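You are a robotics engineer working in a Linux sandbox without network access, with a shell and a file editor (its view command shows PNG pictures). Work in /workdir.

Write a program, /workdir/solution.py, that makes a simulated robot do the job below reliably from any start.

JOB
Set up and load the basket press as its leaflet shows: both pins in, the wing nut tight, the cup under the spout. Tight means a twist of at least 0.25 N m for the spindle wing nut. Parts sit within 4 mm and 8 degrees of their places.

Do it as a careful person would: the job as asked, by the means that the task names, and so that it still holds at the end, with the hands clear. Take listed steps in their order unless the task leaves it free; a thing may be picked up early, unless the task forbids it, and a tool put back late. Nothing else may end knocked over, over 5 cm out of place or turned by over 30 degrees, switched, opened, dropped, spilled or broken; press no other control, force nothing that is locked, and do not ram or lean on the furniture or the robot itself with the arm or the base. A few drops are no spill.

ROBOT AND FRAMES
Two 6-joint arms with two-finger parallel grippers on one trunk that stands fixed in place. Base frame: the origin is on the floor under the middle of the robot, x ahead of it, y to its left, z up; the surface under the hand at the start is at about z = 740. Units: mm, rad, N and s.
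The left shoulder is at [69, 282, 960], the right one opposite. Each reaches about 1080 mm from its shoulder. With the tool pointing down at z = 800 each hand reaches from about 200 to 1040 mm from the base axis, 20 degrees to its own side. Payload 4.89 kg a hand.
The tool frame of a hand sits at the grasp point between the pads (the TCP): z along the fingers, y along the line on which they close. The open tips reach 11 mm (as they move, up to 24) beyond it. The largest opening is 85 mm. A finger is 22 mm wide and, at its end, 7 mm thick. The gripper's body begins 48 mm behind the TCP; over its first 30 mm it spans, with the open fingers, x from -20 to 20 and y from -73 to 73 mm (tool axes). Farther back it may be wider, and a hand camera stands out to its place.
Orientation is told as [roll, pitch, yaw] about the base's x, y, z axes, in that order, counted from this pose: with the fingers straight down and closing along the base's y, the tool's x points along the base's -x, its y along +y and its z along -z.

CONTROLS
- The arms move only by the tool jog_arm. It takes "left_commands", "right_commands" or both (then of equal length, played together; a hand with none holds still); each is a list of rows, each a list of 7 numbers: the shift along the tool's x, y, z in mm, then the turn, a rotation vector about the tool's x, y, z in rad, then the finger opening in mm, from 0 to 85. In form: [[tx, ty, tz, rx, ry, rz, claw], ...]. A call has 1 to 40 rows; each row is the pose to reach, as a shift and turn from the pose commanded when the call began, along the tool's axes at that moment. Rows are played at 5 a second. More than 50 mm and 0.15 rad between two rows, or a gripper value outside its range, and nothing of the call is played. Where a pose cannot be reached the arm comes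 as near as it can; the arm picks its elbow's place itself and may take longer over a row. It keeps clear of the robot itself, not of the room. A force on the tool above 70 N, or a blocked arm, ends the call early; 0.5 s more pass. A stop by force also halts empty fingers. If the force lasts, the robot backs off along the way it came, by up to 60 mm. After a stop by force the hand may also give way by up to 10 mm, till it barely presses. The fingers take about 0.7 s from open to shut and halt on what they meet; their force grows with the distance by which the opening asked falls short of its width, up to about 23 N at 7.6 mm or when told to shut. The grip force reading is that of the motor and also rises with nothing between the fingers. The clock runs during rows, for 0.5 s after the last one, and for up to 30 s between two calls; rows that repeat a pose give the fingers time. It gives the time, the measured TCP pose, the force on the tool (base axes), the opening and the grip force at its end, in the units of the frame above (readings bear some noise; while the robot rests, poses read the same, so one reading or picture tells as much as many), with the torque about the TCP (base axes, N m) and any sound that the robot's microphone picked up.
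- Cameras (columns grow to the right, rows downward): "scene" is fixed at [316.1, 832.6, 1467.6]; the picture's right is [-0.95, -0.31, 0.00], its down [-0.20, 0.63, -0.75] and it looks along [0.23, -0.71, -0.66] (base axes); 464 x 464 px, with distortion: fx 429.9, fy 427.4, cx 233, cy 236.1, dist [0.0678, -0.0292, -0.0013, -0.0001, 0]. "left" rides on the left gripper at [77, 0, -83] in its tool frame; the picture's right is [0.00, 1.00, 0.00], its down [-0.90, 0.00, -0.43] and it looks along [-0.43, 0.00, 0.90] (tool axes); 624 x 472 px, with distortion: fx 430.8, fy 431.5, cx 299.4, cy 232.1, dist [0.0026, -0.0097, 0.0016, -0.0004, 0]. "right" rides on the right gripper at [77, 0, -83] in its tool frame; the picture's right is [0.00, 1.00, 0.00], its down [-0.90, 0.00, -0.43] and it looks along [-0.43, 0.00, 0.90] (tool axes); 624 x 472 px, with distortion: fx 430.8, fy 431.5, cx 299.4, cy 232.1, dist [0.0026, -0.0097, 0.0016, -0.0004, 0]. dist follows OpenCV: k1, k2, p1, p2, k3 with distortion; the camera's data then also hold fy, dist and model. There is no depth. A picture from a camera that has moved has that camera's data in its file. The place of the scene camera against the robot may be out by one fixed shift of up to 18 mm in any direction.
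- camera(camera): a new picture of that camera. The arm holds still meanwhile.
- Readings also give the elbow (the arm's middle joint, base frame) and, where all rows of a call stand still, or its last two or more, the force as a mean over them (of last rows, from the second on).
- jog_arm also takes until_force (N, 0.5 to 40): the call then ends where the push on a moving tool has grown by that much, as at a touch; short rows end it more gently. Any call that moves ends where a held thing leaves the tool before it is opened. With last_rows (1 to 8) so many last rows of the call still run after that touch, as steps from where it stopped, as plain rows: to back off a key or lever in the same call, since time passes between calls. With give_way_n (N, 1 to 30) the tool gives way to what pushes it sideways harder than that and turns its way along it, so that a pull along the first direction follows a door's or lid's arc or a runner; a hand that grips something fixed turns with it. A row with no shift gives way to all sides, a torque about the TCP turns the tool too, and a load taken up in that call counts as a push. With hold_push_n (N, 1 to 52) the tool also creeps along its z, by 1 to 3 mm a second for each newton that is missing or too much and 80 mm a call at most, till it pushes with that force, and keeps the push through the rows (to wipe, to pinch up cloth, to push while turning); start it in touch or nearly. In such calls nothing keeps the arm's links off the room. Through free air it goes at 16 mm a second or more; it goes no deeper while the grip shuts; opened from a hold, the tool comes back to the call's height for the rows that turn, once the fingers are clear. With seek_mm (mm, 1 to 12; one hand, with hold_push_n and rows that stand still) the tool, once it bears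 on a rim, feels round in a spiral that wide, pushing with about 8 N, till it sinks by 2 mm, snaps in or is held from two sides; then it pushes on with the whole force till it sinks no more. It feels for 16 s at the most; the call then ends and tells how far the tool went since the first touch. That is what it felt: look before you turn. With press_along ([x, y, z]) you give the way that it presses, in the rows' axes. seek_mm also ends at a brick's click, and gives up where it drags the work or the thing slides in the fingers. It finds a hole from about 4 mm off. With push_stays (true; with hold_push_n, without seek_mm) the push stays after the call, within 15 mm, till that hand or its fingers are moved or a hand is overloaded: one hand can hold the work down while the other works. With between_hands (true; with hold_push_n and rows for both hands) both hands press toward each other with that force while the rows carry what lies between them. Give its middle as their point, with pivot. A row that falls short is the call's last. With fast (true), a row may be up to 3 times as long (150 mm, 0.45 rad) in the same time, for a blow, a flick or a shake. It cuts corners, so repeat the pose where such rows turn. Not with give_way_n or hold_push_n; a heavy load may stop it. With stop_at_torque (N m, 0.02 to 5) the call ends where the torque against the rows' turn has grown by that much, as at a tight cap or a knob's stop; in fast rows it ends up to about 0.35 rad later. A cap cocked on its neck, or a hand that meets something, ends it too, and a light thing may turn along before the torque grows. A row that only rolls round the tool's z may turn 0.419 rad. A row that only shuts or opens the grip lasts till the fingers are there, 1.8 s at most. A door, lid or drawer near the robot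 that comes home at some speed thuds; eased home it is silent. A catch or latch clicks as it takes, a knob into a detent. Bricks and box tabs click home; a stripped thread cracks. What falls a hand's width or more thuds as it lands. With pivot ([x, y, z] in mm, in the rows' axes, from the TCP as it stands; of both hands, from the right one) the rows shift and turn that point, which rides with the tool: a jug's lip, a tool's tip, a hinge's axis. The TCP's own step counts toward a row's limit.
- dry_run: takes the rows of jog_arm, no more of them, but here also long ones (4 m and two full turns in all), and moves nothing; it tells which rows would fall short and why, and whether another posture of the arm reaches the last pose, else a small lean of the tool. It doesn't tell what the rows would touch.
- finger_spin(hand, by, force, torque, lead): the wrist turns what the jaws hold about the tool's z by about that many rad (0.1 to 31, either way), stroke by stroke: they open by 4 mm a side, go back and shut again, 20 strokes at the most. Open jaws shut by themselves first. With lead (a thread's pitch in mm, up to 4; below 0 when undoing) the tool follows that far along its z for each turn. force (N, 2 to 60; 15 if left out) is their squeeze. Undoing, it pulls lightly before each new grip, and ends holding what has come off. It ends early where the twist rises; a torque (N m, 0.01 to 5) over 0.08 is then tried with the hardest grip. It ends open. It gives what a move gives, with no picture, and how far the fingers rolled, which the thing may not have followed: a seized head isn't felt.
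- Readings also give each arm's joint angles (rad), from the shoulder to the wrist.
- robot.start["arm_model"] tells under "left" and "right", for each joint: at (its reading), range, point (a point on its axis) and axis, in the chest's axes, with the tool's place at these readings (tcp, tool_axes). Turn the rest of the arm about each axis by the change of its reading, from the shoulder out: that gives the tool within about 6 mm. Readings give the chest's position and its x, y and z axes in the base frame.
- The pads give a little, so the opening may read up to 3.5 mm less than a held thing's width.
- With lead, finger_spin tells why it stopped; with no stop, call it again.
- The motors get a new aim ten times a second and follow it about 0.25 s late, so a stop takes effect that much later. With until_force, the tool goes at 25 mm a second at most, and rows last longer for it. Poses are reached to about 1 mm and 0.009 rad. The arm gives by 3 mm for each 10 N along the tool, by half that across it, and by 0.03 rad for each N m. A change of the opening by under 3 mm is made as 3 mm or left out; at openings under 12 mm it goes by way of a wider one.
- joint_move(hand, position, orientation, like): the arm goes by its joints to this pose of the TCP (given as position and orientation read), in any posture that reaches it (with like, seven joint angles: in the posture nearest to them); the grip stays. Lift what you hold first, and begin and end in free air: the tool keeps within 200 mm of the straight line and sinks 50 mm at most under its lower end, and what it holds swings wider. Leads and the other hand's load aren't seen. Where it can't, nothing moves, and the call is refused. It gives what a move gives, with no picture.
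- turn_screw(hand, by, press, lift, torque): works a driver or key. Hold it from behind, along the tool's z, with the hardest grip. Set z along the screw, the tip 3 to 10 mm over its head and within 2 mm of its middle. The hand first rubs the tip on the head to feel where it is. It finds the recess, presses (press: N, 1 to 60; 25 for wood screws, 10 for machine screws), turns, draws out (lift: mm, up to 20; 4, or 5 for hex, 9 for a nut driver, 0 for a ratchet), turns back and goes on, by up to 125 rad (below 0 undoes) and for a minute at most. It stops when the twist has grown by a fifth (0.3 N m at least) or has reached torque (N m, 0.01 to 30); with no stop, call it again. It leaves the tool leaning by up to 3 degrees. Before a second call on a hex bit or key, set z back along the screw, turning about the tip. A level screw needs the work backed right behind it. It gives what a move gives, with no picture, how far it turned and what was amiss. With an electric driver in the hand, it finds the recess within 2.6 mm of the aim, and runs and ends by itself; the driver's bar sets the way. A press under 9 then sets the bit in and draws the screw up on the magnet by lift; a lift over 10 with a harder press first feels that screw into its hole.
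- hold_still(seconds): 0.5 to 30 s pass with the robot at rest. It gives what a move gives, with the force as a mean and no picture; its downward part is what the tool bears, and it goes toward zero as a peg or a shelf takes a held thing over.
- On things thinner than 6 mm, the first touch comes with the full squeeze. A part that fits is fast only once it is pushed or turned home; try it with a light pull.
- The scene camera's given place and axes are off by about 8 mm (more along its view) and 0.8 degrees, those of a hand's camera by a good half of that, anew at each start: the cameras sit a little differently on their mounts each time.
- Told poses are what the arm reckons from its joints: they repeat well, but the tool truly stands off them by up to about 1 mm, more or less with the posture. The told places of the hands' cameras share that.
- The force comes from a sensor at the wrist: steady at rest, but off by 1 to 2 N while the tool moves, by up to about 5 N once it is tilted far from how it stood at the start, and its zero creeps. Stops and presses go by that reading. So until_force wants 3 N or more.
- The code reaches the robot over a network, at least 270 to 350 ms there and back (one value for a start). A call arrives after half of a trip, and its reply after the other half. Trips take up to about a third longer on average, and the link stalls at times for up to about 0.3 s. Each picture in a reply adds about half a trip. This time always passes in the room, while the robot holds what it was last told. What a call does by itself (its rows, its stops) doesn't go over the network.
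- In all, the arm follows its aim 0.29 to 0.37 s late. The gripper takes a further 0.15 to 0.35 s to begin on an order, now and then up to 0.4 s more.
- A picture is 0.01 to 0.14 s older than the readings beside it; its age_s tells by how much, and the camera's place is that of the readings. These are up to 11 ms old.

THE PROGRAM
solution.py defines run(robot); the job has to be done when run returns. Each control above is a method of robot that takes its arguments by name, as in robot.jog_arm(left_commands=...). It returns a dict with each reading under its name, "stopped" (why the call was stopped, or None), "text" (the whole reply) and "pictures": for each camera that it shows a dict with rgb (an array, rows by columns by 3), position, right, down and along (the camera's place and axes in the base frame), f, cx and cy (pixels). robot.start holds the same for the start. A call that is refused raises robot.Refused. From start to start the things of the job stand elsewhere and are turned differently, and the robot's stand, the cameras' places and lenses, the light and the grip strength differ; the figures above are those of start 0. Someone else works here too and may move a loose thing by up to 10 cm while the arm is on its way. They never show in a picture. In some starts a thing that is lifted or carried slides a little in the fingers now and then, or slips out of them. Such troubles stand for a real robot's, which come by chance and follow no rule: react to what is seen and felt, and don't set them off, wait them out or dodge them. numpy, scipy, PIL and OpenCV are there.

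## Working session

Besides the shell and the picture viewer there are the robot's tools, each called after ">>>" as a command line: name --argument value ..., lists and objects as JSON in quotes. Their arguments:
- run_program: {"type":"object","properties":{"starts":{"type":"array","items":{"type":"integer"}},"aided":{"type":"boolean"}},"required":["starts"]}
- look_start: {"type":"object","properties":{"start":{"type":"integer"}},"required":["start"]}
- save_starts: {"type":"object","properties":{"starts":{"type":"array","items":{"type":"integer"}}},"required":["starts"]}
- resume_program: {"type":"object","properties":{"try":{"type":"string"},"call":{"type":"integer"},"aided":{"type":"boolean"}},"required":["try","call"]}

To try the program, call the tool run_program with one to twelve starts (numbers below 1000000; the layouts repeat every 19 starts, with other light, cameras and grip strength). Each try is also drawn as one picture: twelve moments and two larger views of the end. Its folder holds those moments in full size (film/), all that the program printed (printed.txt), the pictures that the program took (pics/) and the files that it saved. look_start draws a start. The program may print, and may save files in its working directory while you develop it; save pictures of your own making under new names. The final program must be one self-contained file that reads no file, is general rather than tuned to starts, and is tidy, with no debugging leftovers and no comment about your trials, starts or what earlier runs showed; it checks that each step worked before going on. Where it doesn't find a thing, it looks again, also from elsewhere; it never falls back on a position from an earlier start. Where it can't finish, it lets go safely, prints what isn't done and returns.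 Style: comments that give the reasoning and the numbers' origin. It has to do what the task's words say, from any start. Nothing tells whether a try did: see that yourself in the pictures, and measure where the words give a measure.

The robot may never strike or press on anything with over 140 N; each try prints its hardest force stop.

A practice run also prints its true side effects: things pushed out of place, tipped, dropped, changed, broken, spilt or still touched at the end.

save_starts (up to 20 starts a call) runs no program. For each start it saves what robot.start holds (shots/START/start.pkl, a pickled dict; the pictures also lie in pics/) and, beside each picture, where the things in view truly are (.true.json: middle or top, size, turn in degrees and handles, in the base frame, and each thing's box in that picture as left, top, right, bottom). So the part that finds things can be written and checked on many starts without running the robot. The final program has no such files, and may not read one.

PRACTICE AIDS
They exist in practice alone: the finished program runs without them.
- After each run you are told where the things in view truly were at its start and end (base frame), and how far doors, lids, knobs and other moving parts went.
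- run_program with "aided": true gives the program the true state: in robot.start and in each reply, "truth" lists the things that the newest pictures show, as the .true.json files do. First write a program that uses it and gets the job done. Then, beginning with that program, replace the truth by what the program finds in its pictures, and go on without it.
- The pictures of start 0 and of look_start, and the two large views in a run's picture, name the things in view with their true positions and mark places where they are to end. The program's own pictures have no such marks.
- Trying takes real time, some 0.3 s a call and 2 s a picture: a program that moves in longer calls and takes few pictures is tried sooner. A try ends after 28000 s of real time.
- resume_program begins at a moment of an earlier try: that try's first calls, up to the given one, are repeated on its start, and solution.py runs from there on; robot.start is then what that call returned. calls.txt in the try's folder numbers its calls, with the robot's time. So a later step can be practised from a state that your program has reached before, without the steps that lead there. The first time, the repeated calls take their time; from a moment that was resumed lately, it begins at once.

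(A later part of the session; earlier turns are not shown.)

```bash
cd /workdir; cat src/d_vision.py src/e_find.py
```

```text
# --------------------------------------------------------------------------------------
# Seeing: a shape's pose is fitted to the edges in pictures.
# --------------------------------------------------------------------------------------
EDGE_FLOOR = 4.0  # grey levels per pixel: a weaker slope is grain or a soft shadow


def tint(colour):
    """Brightness, redness and blueness as logarithms, so that light and cast only add to them."""
    red, green, blue = np.moveaxis(np.log(np.maximum(colour, 0) + 8.0), -1, 0)
    return np.stack([(red + green + blue) / 3, red - green, blue - green], -1)


class Lens:
    """How a camera truly sits, against the place that is told for it, and how it sees the table."""

    def __init__(self):
        self.offset, self.wood = np.eye(4), np.zeros(3)


class View:
    """A picture, its camera, and the robot's own parts that stand in it."""

    def __init__(self, picture, lens, blockers=()):
        self.lens, self.blockers = lens, list(blockers)
        self.image = cv2.GaussianBlur(np.asarray(picture["rgb"], np.float32), (0, 0), 0.7)
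        self.size = np.array(self.image.shape[1::-1])
        self.focal = np.array([picture["f"], picture.get("fy", picture["f"])], float)
        self.centre = np.array([picture["cx"], picture["cy"]], float)
        self.bend = np.array(picture.get("dist", np.zeros(5)), float)
        u, _, vt = np.linalg.svd(np.array([picture[axis] for axis in ("right", "down", "along")], float).T)
        self.told = np.eye(4)
        self.told[:3, :3], self.told[:3, 3] = u @ vt, picture["position"]

    @property
    def pose(self):
        return self.told @ self.lens.offset

    @property
    def eye(self):
        return self.pose[:3, 3]

    def project(self, points):
        local = apply(inv(self.pose), points)
        depth = np.maximum(local[..., 2], 1e-3)
        x, y = local[..., 0] / depth, local[..., 1] / depth
        r2 = np.minimum(x * x + y * y, 1.5)  # the lens model folds back far outside the picture
        k1, k2, p1, p2, k3 = self.bend
        radial = 1 + r2 * (k1 + r2 * (k2 + r2 * k3))
        inside = r2 < 1.5
        bent = np.stack([x * radial + inside * (2 * p1 * x * y + p2 * (r2 + 2 * x * x)),
                         y * radial + inside * (p1 * (r2 + 2 * y * y) + 2 * p2 * x * y)], -1)
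        return bent * self.focal + self.centre

    def frames(self, pixels, border=3):
        return ((pixels > border) & (pixels < self.size - 1 - border)).all(-1)

    def shows(self, points, others=()):
        """Which points lie in the picture and behind none of the (shape, pose) pairs."""
        shown = self.frames(self.project(points))
        for shape, T in self.blockers + list(others):
            if shown.any():
                back = inv(T)
                shown[shown] = ~shape.hides(apply(back, points[shown]), apply(back, self.eye))
        return shown

    def open_pixels(self, others=()):
        """A mask of the picture without its border, the fingers and the given (shape, pose) pairs."""
        mask = np.pad(np.ones(self.size[::-1] - 2, np.uint8), 1)
        for shape, T in self.blockers + list(others):
            for solid in shape.solids:
                corners = apply(T, [(*xy, z) for xy in solid.outline for z, _ in solid.levels])
                rods = np.linspace(corners[:, None], corners[None], 5).reshape(-1, 3)
                ahead = rods[apply(inv(self.pose), rods)[:, 2] > 10]
                if len(ahead):
                    pixels = np.clip(self.project(ahead), -2e4, 2e4).astype(np.int32)
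                    cv2.fillConvexPoly(mask, cv2.convexHull(pixels), 0)
        return cv2.erode(mask, np.ones((7, 7), np.uint8))

    def tints(self, points):
        """The tints at rows of points, against the table's."""
        return tint(self.sample(self.project(points))) - self.lens.wood

    def sample(self, pixels):
        return cv2.remap(self.image, pixels.astype(np.float32), None, cv2.INTER_CUBIC,
                         borderMode=cv2.BORDER_REPLICATE)


class Edges:
    """A shape's edge points in one view, with the picture's slope across each of them."""
    STEP = 0.5  # pixels

    def __init__(self, view, shape, T, reach, others=()):
        index = shape.seen_from(apply(inv(T), view.eye))
        index = index[::len(index) // 900 + 1]
        points = apply(T, shape.points[index])
        pixels = view.project(points)
        along = view.project(points + shape.along[index] @ T[:3, :3].T) - pixels
        camera = view.pose
        local = apply(inv(camera), points)
        scale = view.focal[0] / np.maximum(local[:, 2], 1)
        # An edge that points at the camera says nothing.
        keep = view.shows(points, others) & (np.linalg.norm(along, axis=1) > 0.2 * scale)
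        self.points, self.count = points[keep], int(keep.sum())
        pixels, along, local = pixels[keep], unit(along[keep]), local[keep]
        across = along[:, ::-1] * (1, -1)
        # How many pixels the edge moves across itself for 1 mm along each base axis.
        lean = -(across * local[:, :2]).sum(1) / local[:, 2]
        self.pull = np.c_[across, lean] @ camera[:3, :3].T * scale[keep, None]
        self.offsets = np.arange(-reach, reach + self.STEP / 2, self.STEP)
        self.slope = np.zeros((self.count, len(self.offsets)))
        if self.count:
            spots = np.arange(-reach - self.STEP, reach + 1.5 * self.STEP, self.STEP)
            line = pixels[:, None] + across[:, None] * spots[:, None]
            colours = sum(view.sample(line + k * along[:, None]) for k in (-1, 0, 1)) / 3
            self.slope = np.linalg.norm(colours[:, 2:] - colours[:, :-2], axis=2)
        self.peaks = np.zeros(self.slope.shape, bool)
        middle = self.slope[:, 1:-1]
        self.peaks[:, 1:-1] = (middle >= self.slope[:, :-2]) & (middle > self.slope[:, 2:]) & (middle > EDGE_FLOOR)
        self.strength = self.peaks * self.slope ** 2 / (self.slope ** 2 + (2.5 * EDGE_FLOOR) ** 2)

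    def jacobian(self, frame):
        """Pixels across each edge per shift and turn of the shape along the axes of a frame."""
        return np.hstack([self.pull @ frame[:3, :3],
                          np.cross(self.points - frame[:3, 3], self.pull) @ frame[:3, :3]])

    def nearest(self, width):
        """Offset (pixels) and strength of the likeliest edge at each point."""
        best = (self.strength * np.exp(-0.5 * (self.offsets / width) ** 2)).argmax(1)
        k, rows = np.clip(best, 1, len(self.offsets) - 2), np.arange(self.count)
        a, b, c = (self.slope[rows, k + i] for i in (-1, 0, 1))
        fine = np.clip(0.5 * (a - c) / np.minimum(a - 2 * b + c, -1e-6), -1, 1)
        return self.offsets[k] + fine * self.STEP, self.strength[rows, best]


def nudged(T, frame, twist):
    """The pose shifted and turned along the axes of a frame."""
    return frame @ pose(twist[:3], twist[3:]) @ inv(frame) @ T


def robust_solve(jacobian, offsets, weights, width, spread, drift=0.0):
    """Least squares that ignores offsets far over width; spread and drift are the prior."""
    step = np.zeros(jacobian.shape[1])
    for _ in range(6):
        # Neighbouring points share their errors, so each counts a quarter.
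        w = 0.25 * weights / (1 + ((offsets - jacobian @ step) / width) ** 2) ** 2
        step = np.linalg.solve(jacobian.T @ (jacobian * w[:, None]) + np.diag(spread ** -2.0),
                               jacobian.T @ (w * offsets) - drift / spread ** 2)
    return step


def coarse_search(edges, frame, spread):
    """The twist within about two spreads that lays most of the shape on edges."""
    jacobian = np.vstack([e.jacobian(frame) for e in edges])
    strength = np.vstack([e.strength for e in edges])
    thin = len(jacobian) // 400 + 1
    jacobian, strength = jacobian[::thin], strength[::thin]
    rng, rows = np.random.default_rng(0), np.arange(len(jacobian))
    tries = np.zeros((1, 6))
    for scatter, blur in ((1.0, 2.5), (0.4, 2.0), (0.2, 1.3), (0.08, 0.9)):
        soft = ndimage.gaussian_filter1d(strength, blur / Edges.STEP, axis=1, mode="constant")
        soft = np.minimum(soft * 2.5 * blur / Edges.STEP, 1)
        soft[:, [0, -1]] = 0
        tries = np.vstack([tries, tries[rng.integers(len(tries), size=2000)]
                           + rng.normal(size=(2000, 6)) * spread * scatter])
        cells = np.rint((tries @ jacobian.T - edges[0].offsets[0]) / Edges.STEP).astype(int)
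        scores = soft[rows, np.clip(cells, 0, soft.shape[1] - 1)].mean(1)
        tries = tries[np.argsort(0.002 * ((tries / spread) ** 2).sum(1) - scores)[:25]]
    return tries[0]


def fit(shape, guess, views, spread, others=(), axes=None):
    """The shape's pose near a guess, and the share of its edges that the pictures bear out.

    spread: how far off the guess may be (3 x mm, 3 x rad) along the axes of the pose
    `axes`, or else along the base's axes through the shape's middle.
    """
    spread = np.array(spread, float)
    frame = pose(apply(guess, shape.middle)) if axes is None else axes
    edges = [Edges(view, shape, guess, 1, others) for view in views]
    views = [view for view, e in zip(views, edges) if e.count >= 12]
    if not views:
        return guess, 0.0
    swing = np.concatenate([np.linalg.norm(e.jacobian(frame) * spread, axis=1) for e in edges if e.count])
    reach = float(np.clip(np.ceil(2.5 * np.percentile(swing, 80)), 4, 45))
    twist = coarse_search([Edges(view, shape, guess, reach, others) for view in views], frame, spread)
    for reach in (4, 3, 2.5, 2.5):
        edges = [Edges(view, shape, nudged(guess, frame, twist), reach, others) for view in views]
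        offsets, weights = np.hstack([e.nearest(reach / 2) for e in edges])
        twist = twist + robust_solve(np.vstack([e.jacobian(frame) for e in edges]), offsets, weights,
                                     reach / 2.5, spread, twist)
    support = (weights * np.exp(-0.5 * offsets ** 2)).sum() / max(len(offsets), 12)
    return nudged(guess, frame, twist), float(support)


def calibrate(press, views, reaches):
    """Fit the press's pose and each camera's offset together; returns the pose and its support."""
    lenses = list({id(view.lens): view.lens for view in views}.values())
    # The press stands level; a camera is off by some 5 mm and half a degree.
    spread = np.array([50, 50, 2, 1e-5, 1e-5, 1] + [6, 6, 6, 0.012, 0.012, 0.012] * len(lenses))
    for reach in reaches:
        frame, blocks, found = pose(press[:3, 3]), [], []
        for view in views:
            edges = Edges(view, PRESS, press, reach)
            block = np.zeros((edges.count, len(spread)))
            block[:, :6] = edges.jacobian(frame)
            column = 6 + 6 * lenses.index(view.lens)
            block[:, column:column + 6] = -edges.jacobian(view.pose)
            blocks.append(block)
            found.append(edges.nearest(reach / 2))
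        offsets, weights = np.hstack(found)
        drift = np.concatenate([np.zeros(6)] + [np.r_[lens.offset[:3, 3], turn_of(lens.offset)] for lens in lenses])
        step = robust_solve(np.vstack(blocks), offsets, weights, reach / 2, spread, drift)
        press = nudged(press, frame, step[:6])
        for lens, twist in zip(lenses, step[6:].reshape(-1, 6)):
            lens.offset = lens.offset @ pose(twist[:3], twist[3:])
    return press, float((weights * np.exp(-0.5 * offsets ** 2)).sum() / max(len(offsets), 12))


# --------------------------------------------------------------------------------------
# Finding: the pictures are laid out as maps of level planes, and each kind's outline is
# slid and turned over the maps of the heights at which its edges lie.
# --------------------------------------------------------------------------------------
class Kind:
    """A sort of thing: its shape, how it rests on the table, and how often it repeats in a turn.

    patches: points on it, with the tint that they show against the table's and its scatter.
    """

    def __init__(self, name, shape, patches, repeats=1, rest=np.eye(4), cell=2.0):
        self.name, self.shape, self.patches = name, shape, patches
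        self.repeats, self.rest, self.cell = repeats, rest, cell
        seen = shape.seen_from(apply(inv(rest), 3000 * UP))
        points, along = apply(rest, shape.points[seen]), shape.along[seen] @ rest[:3, :3].T
        points[:, 2] = np.round(points[:, 2] / (3 * cell)) * 3 * cell
        share = (points[:, 2] == points[:, 2:]).mean(1)
        keep = (np.abs(along[:, 2]) < 0.5) & (share > 0.1)  # level edges, at the main heights
        self.points, self.headings = points[keep], np.arctan2(along[keep, 1], along[keep, 0])

    def likeness(self, poses, views, masks):
        """From 0 to 1 for each pose: how well the colours there suit this kind."""
        poses, result = np.array(poses), 1.0
        for spots, middle, scatter in self.patches:
            points = np.einsum("nij,kj->nki", poses[:, :3, :3], spots) + poses[:, None, :3, 3]
            total, count = 0.03, 0.1  # what no view shows is in doubt
            for view, mask in zip(views, masks):
                seen = cv2.remap(mask, view.project(points).astype(np.float32), None, cv2.INTER_NEAREST)
                misfit = (((view.tints(points) - middle) / scatter) ** 2).sum(2)
                total, count = total + (seen / (1 + misfit / 12) ** 2).mean(1), count + seen.mean(1)
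            result = result * total / count
        return result ** (1 / len(self.patches))


def ring(radius, z, sweep=np.pi, y=0.0, count=10):
    return np.c_[arc(radius, -sweep, sweep, (0, y), count), np.full(count, z)]


def half_kind(name, lug_top, lug_tint):
    lugs = np.vstack([ring(5.8, lug_top, y=y) for y in (-POST_Y, POST_Y)])
    return Kind(name, basket_half(lug_top), [(lugs, lug_tint, (0.2, 0.06, 0.06))], cell=3.0)


# The tints are medians over hand pictures in many lights. Glossy things scatter widely.
GREY, GREY_SCATTER = (-0.18, 0.13), (0.05, 0.05)
BLACK_HALF = half_kind("black-hooped half", BLACK_LUG_TOP, (-0.35, -0.11, 0.11))
SILVER_HALF = half_kind("silver-hooped half", SILVER_LUG_TOP, (0.55, -0.2, 0.17))
MASH_BAG = Kind("mash bag", BAG, [(ring(radius, BAG_HEIGHT, 1.1), (-0.3, 0.2, 0.27), (0.2, 0.07, 0.04))
                                  for radius in (20, 36)], cell=3.0)
HALF_MOON = Kind("half-moon board", BOARD, [(ring(30, BOARD_HEIGHT, 1.3), (0.45, -0.12, 0), (0.17, 0.06, 0.08))], cell=3.0)
PRESS_BLOCK = Kind("press block", BLOCK, [(np.linspace((-28, 0, 26), (28, 0, 26), 9), (-0.1, -0.05, 0.07), (0.4, 0.09, 0.06))]
                   + [(np.linspace((-30, y, 0), (30, y, 0), 9), (-0.2, 0, 0), (0.4, 0.06, 0.06)) for y in (-30, 30)], 2)
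THRUST_PLATE = Kind("thrust plate", PLATE, [(ring(27, 8), (0.1, 0.38, 0.11), (0.35, 0.22, 0.05))], 0)
WING_NUT = Kind("wing nut", NUT, [(ring(11, 22), (-0.3, *GREY), (0.35, *GREY_SCATTER))], 2)
MUST_CUP = Kind("cup", CUP, [(ring(12, 32), (0.2, *GREY), (0.3, *GREY_SCATTER))], 0)
BASKET_PIN = Kind("pin", PIN, [(np.linspace((-2, -4, 9), (-2, 4, 9), 7), (0.2, 0, -0.45), (0.3, 0.1, 0.17)),
                               (np.linspace((0, 0, -24), (0, 0, -6), 7), (0.45, *GREY), (0.3, *GREY_SCATTER))],
                  rest=pose((0, 0, 7), (0, np.pi / 2, 0)))
PIN_HOLDER = Kind("pin block", PIN_BLOCK, [(ring(12, 22), (0.42, -0.1, -0.03), (0.17, 0.06, 0.08))], 2)
THE_PRESS = Kind("press", PRESS, [(ring(40, FLOOR), (0.1, 0.4, 0.11), (0.4, 0.3, 0.08))], cell=5.0)
EASEL_REST = pose((-96.5, 0, 0), (np.pi / 2, 0, 0))


def best_turns(maps, points, values, cell, period):
    """Slide and turn points over the maps of their heights; per cell, the best sum and its yaw.

    values(yaw) gives the vector that each point is multiplied with.
    """
    radius = np.linalg.norm(points[:, :2], axis=1).max()
    half, turns = int(radius / cell) + 2, int(period * radius / (2 * cell)) + 1
    maps = {z: cv2.copyMakeBorder(field, *[half] * 4, cv2.BORDER_CONSTANT) for z, field in maps.items()}
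    best, best_yaw = -np.inf, 0.0
    for yaw in np.arange(turns) * period / turns:
        cells, weights, score = np.rint(turned(points[:, :2], yaw) / cell).astype(int) + half, values(yaw), 0
        for z, field in maps.items():
            pattern, here = np.zeros((2 * half + 1, 2 * half + 1, *field.shape[2:]), np.float32), points[:, 2] == z
            np.add.at(pattern, tuple(cells[here].T), weights[here])
            score = score + cv2.matchTemplate(field, pattern, cv2.TM_CCORR) / len(points)
        best, best_yaw = np.maximum(best, score), np.where(score > best, yaw, best_yaw)
    return best, best_yaw


class Chart:
    """Bird's-eye maps of the part of the table between two corners, made from several views."""

    def __init__(self, views, low, high, table, others=()):
        self.views, self.low, self.high, self.table, self.others = views, low, high, table, others
        self.masks = [view.open_pixels(others) for view in views]
        self.layers = {}

    def grid(self, cell, height=0.0):
        x, y = np.meshgrid(*(np.arange(self.low[k], self.high[k], cell) for k in (0, 1)), indexing="ij")
        return np.dstack([x, y, np.full(x.shape, self.table + height)])

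    def laid_out(self, images, cell, height):
        """Each view's image on the plane at that height, and where on it the view has sight."""
        points = self.grid(cell, height)
        for view, image, mask in zip(self.views, images, self.masks):
            pixels = view.project(points).astype(np.float32)
            blur = 0.35 * cell * view.focal[0] / max(view.eye[2] - points[0, 0, 2], 100)
            yield (cv2.remap(cv2.GaussianBlur(image, (0, 0), blur), pixels, None, cv2.INTER_LINEAR),
                   cv2.erode(cv2.remap(mask, pixels, None, cv2.INTER_NEAREST), None))

    def edges(self, cell, height):
        """Per cell the edge there, as a vector at twice its angle and at most 1 long."""
        if (cell, height) not in self.layers:
            total, count = 0, 0
            for colour, seen in self.laid_out([view.image for view in self.views], cell, height):
                x, y = (cv2.Sobel(colour, -1, *order, scale=1 / 8) for order in ((0, 1), (1, 0)))
                edge = np.dstack([(y * y - x * x).sum(2), -2 * (x * y).sum(2)])
                edge /= np.linalg.norm(edge, axis=2, keepdims=True) + (2.5 * EDGE_FLOOR) ** 2
                total, count = total + edge * seen[..., None], count + seen[..., None]
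            self.layers[cell, height] = (total / np.maximum(count, 1)).astype(np.float32)
        return self.layers[cell, height]

    def matches(self, kind):
        """Poses of a kind on the table that suit the edges and the colours, the likeliest first."""
        def doubled(yaw):
            return np.c_[np.cos(2 * (kind.headings + yaw)), np.sin(2 * (kind.headings + yaw))]

        maps = {z: self.edges(kind.cell, z) for z in set(kind.points[:, 2])}
        best, yaws = best_turns(maps, kind.points, doubled, kind.cell, kind.repeats and 2 * np.pi / kind.repeats)
        peaks = np.nonzero((best == ndimage.maximum_filter(best, 3)) & (best > 0.08))
        poses = [flat(*place, yaw) @ kind.rest for place, yaw in zip(self.grid(kind.cell)[peaks], yaws[peaks])]
        if not poses:
            return []
        scores = best[peaks] * kind.likeness(poses, self.views, self.masks)
        return [poses[k] for k in np.argsort(-scores)[:300] if scores[k] > 0.4 * scores.max()]

    def find(self, kind, others):
        """(quality, pose) of what looks like a kind and overlaps none of the others, the best first."""
        tried, found = [], []
        for guess in self.matches(kind):
            repeated = any(d < 10 and a < 0.3 for d, a in (gap(guess, T) for T in tried))
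            if len(tried) < 10 and not repeated and not overlaps(kind.shape, guess, others):
                tried.append(guess)
                T, support = fit(kind.shape, guess, self.views, (1.5 * kind.cell, 1.5 * kind.cell, 0.01, 1e-5, 1e-5, 0.12), others)
                found.append((support * kind.likeness([T], self.views, self.masks)[0] ** 0.5, T))
        kept = []
        for quality, T in sorted(found, key=lambda pair: -pair[0]):
            if not overlaps(kind.shape, T, others + [(kind.shape, U) for _, U in kept]):
                kept.append((quality, T))
        return kept

    def easel(self):
        """The pose of an easel that covers white paper and has table round it, or None."""
        cell, images = 10.0, []
        for view in self.views:
            bright, red, blue = np.moveaxis(tint(view.image) - view.lens.wood, -1, 0)
            paper, warm = (bright > 0.1) & (red < -0.14) & (blue > 0.09), (red > -0.08) & (blue < 0.07)
            images.append(np.float32(paper - 2.0 * warm))
        spots = [(x, 0) for x in range(10, 190, 35)] + [(z * 150 / 265, z) for z in (40, 80, 120, 160, 200, 250)]
        on = [(x, z, y) for x, z in spots for y in range(-200, 201, 20)]
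        beside = [(x, 0, y) for x in (-15, 208) for y in range(-200, 201, 20)]
        beside += [(x, z, y) for x, z in spots for y in (-225, 225)]
        points, signs = np.round(apply(EASEL_REST, on + beside)), np.repeat((1, -1), (len(on), len(beside)))
        maps = {z: np.clip(sum(votes * seen for votes, seen in self.laid_out(images, cell, z)), -1, 1)
                for z in set(points[:, 2])}
        best, yaws = best_turns(maps, points, lambda yaw: signs, cell, 2 * np.pi)
        peak = np.unravel_index(best.argmax(), best.shape)
        if best[peak] < 0.18:  # the table round any patch that is hidden gives about 0.1
            return None
        # The paper does not tell front from back; the edges do.
        fits = [fit(EASEL, flat(*self.grid(cell)[peak], yaws[peak] + turn) @ EASEL_REST, self.views,
                    (10, 10, 0.01, 1e-5, 1e-5, 0.05), self.others) for turn in (0, np.pi)]
        return max(fits, key=lambda pair: pair[1])[0]

    def bare(self, cell=4.0):
        """The places on the table, and how far from each the nearest edge or strange colour is."""
        odd, plain = 0, 0
        for view, (colour, seen) in zip(self.views, self.laid_out([view.image for view in self.views], cell, 0)):
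            tints = tint(colour) - view.lens.wood
            slope = np.hypot(*np.gradient(tints[..., 0]))
            strange = (np.abs(tints[..., 1:]).max(2) > 0.09) | (slope > 0.1)
            odd, plain = odd + seen * strange, plain + seen * ~strange
        return self.grid(cell), ndimage.distance_transform_edt(np.pad(plain > odd, 1))[1:-1, 1:-1] * cell


def overlaps(shape, T, others):
    """Whether a good part of the shape would lie in one of the (shape, pose) pairs, or the reverse."""
    return any((a.distance(apply(D, b.points[::5])) < -1.5).mean() > 0.1
               for other, U in others
               if np.linalg.norm(apply(T, shape.middle) - apply(U, other.middle)) < shape.radius + other.radius
               for a, b, D in ((shape, other, inv(T) @ U), (other, shape, inv(U) @ T)))


def learn_wood(views, table):
    """Note each camera's tint of the table, which fills most of what it sees."""
    spots = np.array([(x, y, table) for x in range(400, 900, 10) for y in range(-450, 450, 10)])
    for lens in {view.lens for view in views}:
        seen = [view.sample(view.project(spots)[None])[0][view.shows(spots)] for view in views if view.lens is lens]
        lens.wood = tint(np.median(np.vstack(seen), 0))
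```

```bash
cd /workdir; cat src/f_body.py src/g_arm.py
```

```text
# --------------------------------------------------------------------------------------
# The robot's body: gripper outline (measured from pictures of one hand) and arm geometry.
# --------------------------------------------------------------------------------------
WIDE = 85.0
FINGER = Shape(Solid(box(-11.5, 11.5, 0, 7.5), -38, 0.5, edges=""),
               Solid(box(-11.5, 11.5, 7, 14), -38, -5, edges=""),
               Solid(box(-16, 16, -2, 34), -58, -34, edges=""))


def tip_reach(opening):
    """How far the fingertips stand past the TCP: they swing on a 57 mm link, from 11 to 24.7."""
    return np.sqrt(57.15 ** 2 - (opening / 2 - 5.2) ** 2) - 32.4


def finger_poses(opening):
    return [flat(yaw=turn) @ pose((0, opening / 2, tip_reach(opening))) for turn in (0, np.pi)]


def beads(a, b, radius, spacing=None):
    """Balls (x, y, z, radius) that fill the rod from a to b."""
    a, b = np.array(a, float), np.array(b, float)
    count = int(np.linalg.norm(b - a) / (spacing or 0.7 * radius)) + 2
    return np.c_[np.linspace(a, b, count), np.full(count, float(radius))]


@functools.lru_cache(maxsize=None)
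def gripper_balls(opening):
    """The gripper as balls in the tool's frame; the radii hold a margin, none at the pads."""
    y, tip = opening / 2, tip_reach(opening)
    knuckle = (66 - 0.08 * (WIDE - opening), -88 + 0.27 * (WIDE - opening))
    side = [beads((x, y + dy, tip), (x, y + dy, tip - 37), 0, 5)
            for x in (-11, -5.5, 0, 5.5, 11) for dy in (0, 7)]
    side += [beads((x, y + 13, tip - 7), (x, y + 13, tip - 37), 0.5, 6) for x in (-8, 0, 8)]
    for x in (-1, 1):
        side += [beads((7 * x, y + 7, tip - 44), (7 * x, y + 25, tip - 48), 8.5),
                 beads((7 * x, y + 25, tip - 48), (7 * x, *knuckle), 8.5),
                 beads((8 * x, y + 7, tip - 44), (13 * x, 13, -77), 8.5)]
    side += [beads((0, 6, -66), (0, 26, -84), 19)]
    side = np.vstack(side)
    return np.vstack([side, side * (1, -1, 1, 1), beads((0, 0, -125), (0, 0, -200), 44),
                      beads((-36, 0, -100), (-36, 0, -110), 26), beads((45, 0, -118), (82, 0, -100), 22)])


class Kinematics:
    """A six-joint arm with an offset wrist, in the posture it starts in (elbow up)."""

    def __init__(self, model, chest, outward):
        points = apply(chest, model["point"])
        self.base, self.outward = points[0], outward
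        self.limits = np.array(model["range"], float)[[0, 1, 3, 4, 5, 6]]
        self.shoulder_in = np.linalg.norm(points[1] - points[0])
        self.wrist_in = np.linalg.norm(points[5] - points[4])
        self.forearm = np.linalg.norm(points[4] - points[3])
        across = unit(points[0] - points[1])
        self.elbow_in = (points[0] - points[3]) @ across
        self.upper_arm = np.linalg.norm(np.cross(points[3] - points[1], across))
        axis = chest[:3, :3] @ np.array(model["axis"][5], float)
        tcp = apply(chest, model["tcp"])
        self.wrist_link = abs((points[6] - points[5]) @ axis)
        self.tool_length = np.linalg.norm(np.cross(tcp - points[5], axis))

    def _frame(self, heading):
        return np.array([np.cos(heading), np.sin(heading), 0]), np.array([-np.sin(heading), np.cos(heading), 0])

    def solve(self, T, slack=0.05):
        """Joint angles for a tool pose, or None if it lies out of reach or near a joint's end."""
        axis = T[:3, 2]
        wrist = T[:3, 3] - self.tool_length * axis - self.base
        offset, distance = self.elbow_in + self.wrist_in, np.hypot(wrist[0], wrist[1])
        if distance < 1.5 * offset:
            return None
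        heading = np.arctan2(wrist[1], wrist[0]) + self.outward * np.arcsin(offset / distance)
        ahead, left = self._frame(heading)
        swing = np.arccos(np.clip(-self.outward * axis @ left, -1, 1))
        if not 0.35 < swing < np.pi - 0.35:  # the wrist is singular with the tool along `left`
            return None
        link = unit(np.cross(axis, left))
        forward, rise = (wrist - self.wrist_link * link) @ ahead, (wrist - self.wrist_link * link)[2]
        bend = (forward ** 2 + rise ** 2 - self.upper_arm ** 2 - self.forearm ** 2) / (2 * self.upper_arm * self.forearm)
        if not -1 < bend < np.cos(0.2 + slack):  # an arm almost straight follows badly
            return None
        elbow = np.arccos(bend)
        shoulder = np.arctan2(forward, rise) - np.arctan2(self.forearm * np.sin(elbow),
                                                          self.upper_arm + self.forearm * bend)
        pitch = np.arctan2(-link[2], link @ ahead)
        roll = np.arctan2(np.cross(-link, T[:3, 0]) @ axis, -link @ T[:3, 0])
        joints = np.array([-self.outward * heading, shoulder, elbow, shoulder + elbow - pitch, swing,
                           -self.outward * roll])
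        inside = (joints > self.limits[:, 0] + slack) & (joints < self.limits[:, 1] - slack)
        return joints if inside.all() else None

    def chain(self, joints):
        """Elbow, the three wrist points, the sideways direction and the tool's pose."""
        ahead, left = self._frame(-self.outward * joints[0])
        inward = -self.outward * left
        shoulder, fore, pitch = joints[1], joints[1] + joints[2], joints[1] + joints[2] - joints[3]
        elbow = self.base + self.elbow_in * inward + self.upper_arm * (np.sin(shoulder) * ahead + np.cos(shoulder) * UP)
        first = elbow + self.forearm * (np.sin(fore) * ahead + np.cos(fore) * UP)
        second = first + self.wrist_in * inward
        link = np.cos(pitch) * ahead - np.sin(pitch) * UP
        third = second + self.wrist_link * link
        axis = np.sin(joints[4]) * np.cross(left, link) + np.cos(joints[4]) * inward
        T = np.eye(4)
        T[:3] = np.c_[-link, np.cross(link, axis), axis, third + self.tool_length * axis]
        return elbow, first, second, third, inward, T @ flat(yaw=-self.outward * joints[5])

    def tool(self, joints):
        return self.chain(joints)[-1]

    def balls(self, joints):
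        """The arm as balls, each some 8 mm thicker than its link; the first rows are the wrist's."""
        elbow, first, second, third, inward, T = self.chain(joints)
        link, upper = unit(third - second), elbow + (self.shoulder_in - self.elbow_in) * inward
        wrist = np.vstack([beads(second - 20 * link, third, 50), beads(third - 20 * T[:3, 2], third + 40 * T[:3, 2], 48),
                           beads(first - 15 * inward, second, 50)])
        links = np.vstack([beads(elbow, first, 52), beads(elbow, upper + 15 * inward, 68),
                           beads(upper, self.base + self.shoulder_in * inward, 66),
                           beads(self.base + self.shoulder_in * inward, self.base, 72),
                           beads(self.base, self.base - 160 * UP, 80)])
        return wrist, links


# --------------------------------------------------------------------------------------
# Moving: what stands in the way, and arms that go round it.
# --------------------------------------------------------------------------------------
FAR = 40.0  # clearances are only worked out up to this
TRAVEL_MARGIN = 15.0


class Trouble(Exception):
    """A step did not work out; the caller may try it another way."""


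class Thing:
    """Something on the table, with the pose at which it was last seen or left."""

    def __init__(self, shape, T, kind=None, margin=0.0):
        self.shape, self.pose, self.kind, self.margin = shape, T, kind, margin
        self.place = None  # the place in the press that it fills

    @property
    def middle(self):
        return apply(self.pose, self.shape.middle)

    def balls(self):
        points = self.shape.points[::len(self.shape.points) // 200 + 1]
        return np.c_[points, np.zeros(len(points))]


def moved(T, balls):
    return np.c_[apply(T, balls[:, :3]), balls[:, 3]]


def ball_gap(a, b):
    return (cdist(a[:, :3], b[:, :3]) - a[:, 3:] - b[:, 3]).min()


class World:
    def __init__(self, table):
        self.table = table
        self.unseen = 290.0  # till the table is surveyed, anything may stand a leaflet high on it
        self.things, self.press = [], None

    def clearance(self, balls, ignore=(), table=True):
        """The least distance of the balls from the table and from the things on it."""
        points, radii = balls[:, :3], balls[:, 3]
        least = FAR
        if table:
            over = points[:, 0] > 200  # the table begins in front of the robot's stand
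            least = (points[over, 2] - radii[over]).min(initial=np.inf) - self.table - self.unseen
        for thing in self.things:
            if thing not in ignore:
                near = np.linalg.norm(points - thing.middle, axis=1) - radii < thing.shape.radius + FAR
                if near.any():
                    distance = thing.shape.distance(apply(inv(thing.pose), points[near]))
                    least = min(least, (distance - radii[near]).min() - thing.margin)
        return min(least, FAR)

    def bulk(self, ignore=()):
        return [(thing.shape, thing.pose) for thing in self.things if thing not in ignore]


class Arm:
    def __init__(self, robot, side, world):
        self.robot, self.side, self.world = robot, side, world
        self.outward = 1 if side == "left" else -1
        chest = pose(robot.start["chest position"])
        chest[:3, :3] = np.array(robot.start["chest axes"]).T
        self.kinematics = Kinematics(robot.start["arm_model"][side], chest, self.outward)
        self.lens, self.other = Lens(), None
        self.held, self.hold = None, None  # the thing in the fingers, and its pose in the tool's frame
        self.note(robot.start)
        self.asked_opening = WIDE
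        self.mount = inv(self.tool) @ View(robot.start["pictures"][side], self.lens).told

    # ---- readings and pictures
    def note(self, reply):
        def reading(name):
            return np.array(reply[f"{self.side}_{name}"], float)

        self.tool = pose(reading("position"), Rotation.from_euler("xyz", reading("orientation")).as_rotvec()) @ TOOL_DOWN
        self.joints = reading("joint angles")[[0, 1, 3, 4, 5, 6]]
        self.force, self.torque = reading("force"), reading("wrist_torque")
        self.opening, self.squeeze = float(reading("opening")), float(reading("grasp_force"))
        self.stopped = reply["stopped"]
        if self.held:
            self.held.pose = self.tool @ self.hold

    def fingers(self):
        return [(FINGER, self.tool @ T) for T in finger_poses(min(self.opening, WIDE))]

    def look(self):
        picture = self.robot.camera(camera=self.side)["pictures"][self.side]
        return View(picture, self.lens, self.fingers() + self.other.fingers())

    def aimed(self, target, distance, heading=0.0, slant=0.0):
        """The tool pose from which the camera sees the target, slanting by that much toward heading."""
        camera = flat(*target, heading) @ pose(turn=(0, -slant, 0)) @ TOOL_DOWN @ flat(z=-distance, yaw=np.pi / 2)
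        return camera @ inv(self.mount @ self.lens.offset)

    # ---- plain moves
    def send(self, poses, opening=None, **options):
        """Play tool poses as rows; returns why it stopped early, if it did."""
        if opening is not None:
            self.asked_opening = float(np.clip(opening, 0, WIDE))
        poses = list(poses)
        while poses:
            rows = []
            while poses and len(rows) < 40:
                step = inv(self.tool) @ poses[0]
                if rows and np.linalg.norm(turn_of(step)) > 2.8:  # a rotation vector wraps at pi
                    break
                rows.append([*map(float, step[:3, 3]), *map(float, turn_of(step)), self.asked_opening])
                poses.pop(0)
            reply = self.robot.jog_arm(**{f"{self.side}_commands": rows}, **options)
            self.note(reply)
            self.other.note(reply)
            if self.stopped:
                break
        return self.stopped

    def line(self, goal, step=25.0, opening=None, **options):
        distance, angle = gap(self.tool, goal)
        count = int(max(distance / step, angle / 0.12)) + 1
        return self.send([between(self.tool, goal, (k + 1) / count) for k in range(count)], opening, **options)

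    def settle(self, goal, within=0.3):
        """Take out what a move left over, which may be a millimetre."""
        for _ in range(3):
            distance, angle = gap(self.tool, goal)
            if distance < within and angle < 0.004:
                break
            self.send([goal] * 2)

    def grip(self, opening):
        self.send([self.tool] * 3, opening)

    # ---- planned moves
    def body(self):
        """This arm as balls, for the other one to keep off."""
        return np.vstack([*self.kinematics.balls(self.joints), beads(self.tool[:3, 3], apply(self.tool, (0, 0, -110)), 100)])

    def clearance(self, path, opening, load=None, ignore=()):
        """The least clearance along a list of joint angles; load: balls in the tool's frame."""
        gripper, other = gripper_balls(round(opening)), self.other.body()
        balls, least = [], FAR
        for joints in path:
            wrist, links = self.kinematics.balls(joints)
            T = self.kinematics.tool(joints)
            hand = moved(T, gripper if load is None else np.vstack([gripper, load]))
            bulky = hand[hand[:, 3] > 8]
            least = min(least, ball_gap(bulky, links) + 10, ball_gap(np.vstack([bulky, wrist, links]), other))
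            balls += [hand, wrist, links]
        return min(least, self.world.clearance(np.vstack(balls), (self.held, *ignore)))

    def room(self, T, opening, ignore=()):
        """The clearance at one tool pose, as if the other arm were away; the tips may near the table."""
        joints = self.kinematics.solve(T, slack=0.12)
        if joints is None:
            return -np.inf
        hand, (wrist, links) = moved(T, gripper_balls(round(opening))), self.kinematics.balls(joints)
        bulky = hand[hand[:, 3] > 8]
        if hand[:, 2].min() < self.world.table + 0.4:
            return -np.inf
        return min(ball_gap(bulky, links) + 10, self.world.clearance(np.vstack([bulky, wrist, links]), ignore),
                   self.world.clearance(hand[hand[:, 3] <= 8], ignore, table=False))

    def sweep(self, start, end, step, turn):
        """Joint angles from start to end, so close that the tool moves by step and turn at most."""
        tools = [self.kinematics.tool(joints) for joints in np.linspace(start, end, 7)]
        count = 6 * max(max(d / step, a / turn) for d, a in map(gap, tools, tools[1:]))
        return np.linspace(start, end, int(count) + 2)

    def route(self, goal, opening):
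        """A short chain of joint angles to the goal that keeps clear of everything."""
        solve, load = self.kinematics.solve, moved(self.hold, self.held.balls()) if self.held else None
        ends = [self.joints, solve(goal, slack=0.0)]
        if ends[1] is None:
            raise Trouble("a pose lies out of reach")
        margins = [min(TRAVEL_MARGIN, self.clearance([end], opening, load) - 1) for end in ends]
        if margins[1] < -1:
            raise Trouble("a pose is not clear")
        nodes, blocked, free = list(ends), set(), set()
        rng = np.random.default_rng(1)
        for scatter in (0, 0.15, 0.3, 0.5):
            # Waypoints: raised, and where the reach gives out drawn in toward the shoulder.
            for share, rise in itertools.product((0, 0.5, 1), (50, 110, 180, 260, 340)):
                T = self.kinematics.tool(ends[0] + share * (ends[1] - ends[0]) + rng.normal(size=6) * scatter)
                back = unit((self.kinematics.base - T[:3, 3]) * (1, 1, 0))
                options = (solve(shifted(T, rise * UP + pull * back)) for pull in (0, 60, 130, 220))
                joints = next((option for option in options if option is not None), None)
                if joints is not None and self.clearance([joints], opening, load) > TRAVEL_MARGIN:
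                    nodes.append(joints)
            places = np.array([self.kinematics.tool(joints)[:3, 3] for joints in nodes])
            costs = cdist(places, places) + 60 * cdist(nodes, nodes) + 30
            while True:
                chain = cheapest_chain(costs, blocked)
                if chain is None:
                    break
                for leg in zip(chain, chain[1:]):
                    if leg not in free:
                        margin = min([TRAVEL_MARGIN] + [margins[k] for k in leg if k < 2])
                        path = self.sweep(nodes[leg[0]], nodes[leg[1]], 15, 0.12)
                        if self.clearance(path, opening, load) < margin:
                            blocked.add(leg)
                            break
                        free.add(leg)
                else:
                    return [nodes[k] for k in chain]
        raise Trouble("no clear way")

    def travel(self, goal, opening=None):
        opening = self.asked_opening if opening is None else opening
        chain = self.route(goal, self.opening if self.held else max(opening, self.opening))
        step = 30 if self.held else 45  # a row may be 50 mm and 0.15 rad
        path = np.vstack([self.sweep(a, b, step, 0.13)[1:] for a, b in zip(chain, chain[1:])])
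        poses = [self.tool] + [self.kinematics.tool(joints) for joints in path]
        # Ease in and out.
        poses = [between(poses[0], poses[1], 0.35)] + poses[1:-1] + [between(poses[-2], goal, 0.7), goal]
        self.send(poses, opening)
        if self.stopped or gap(self.tool, goal)[0] > 12:
            raise Trouble(f"the {self.side} arm did not get there ({self.stopped})")


def cheapest_chain(costs, blocked):
    """Dijkstra from node 0 to node 1, leaving out the blocked legs."""
    queue, done = [(0.0, (0,))], set()
    while queue:
        cost, chain = heapq.heappop(queue)
        here = chain[-1]
        if here == 1:
            return chain
        if here not in done:
            done.add(here)
            for there in range(len(costs)):
                if there not in done and (here, there) not in blocked:
                    heapq.heappush(queue, (cost + costs[here, there], chain + (there,)))
    return None
```

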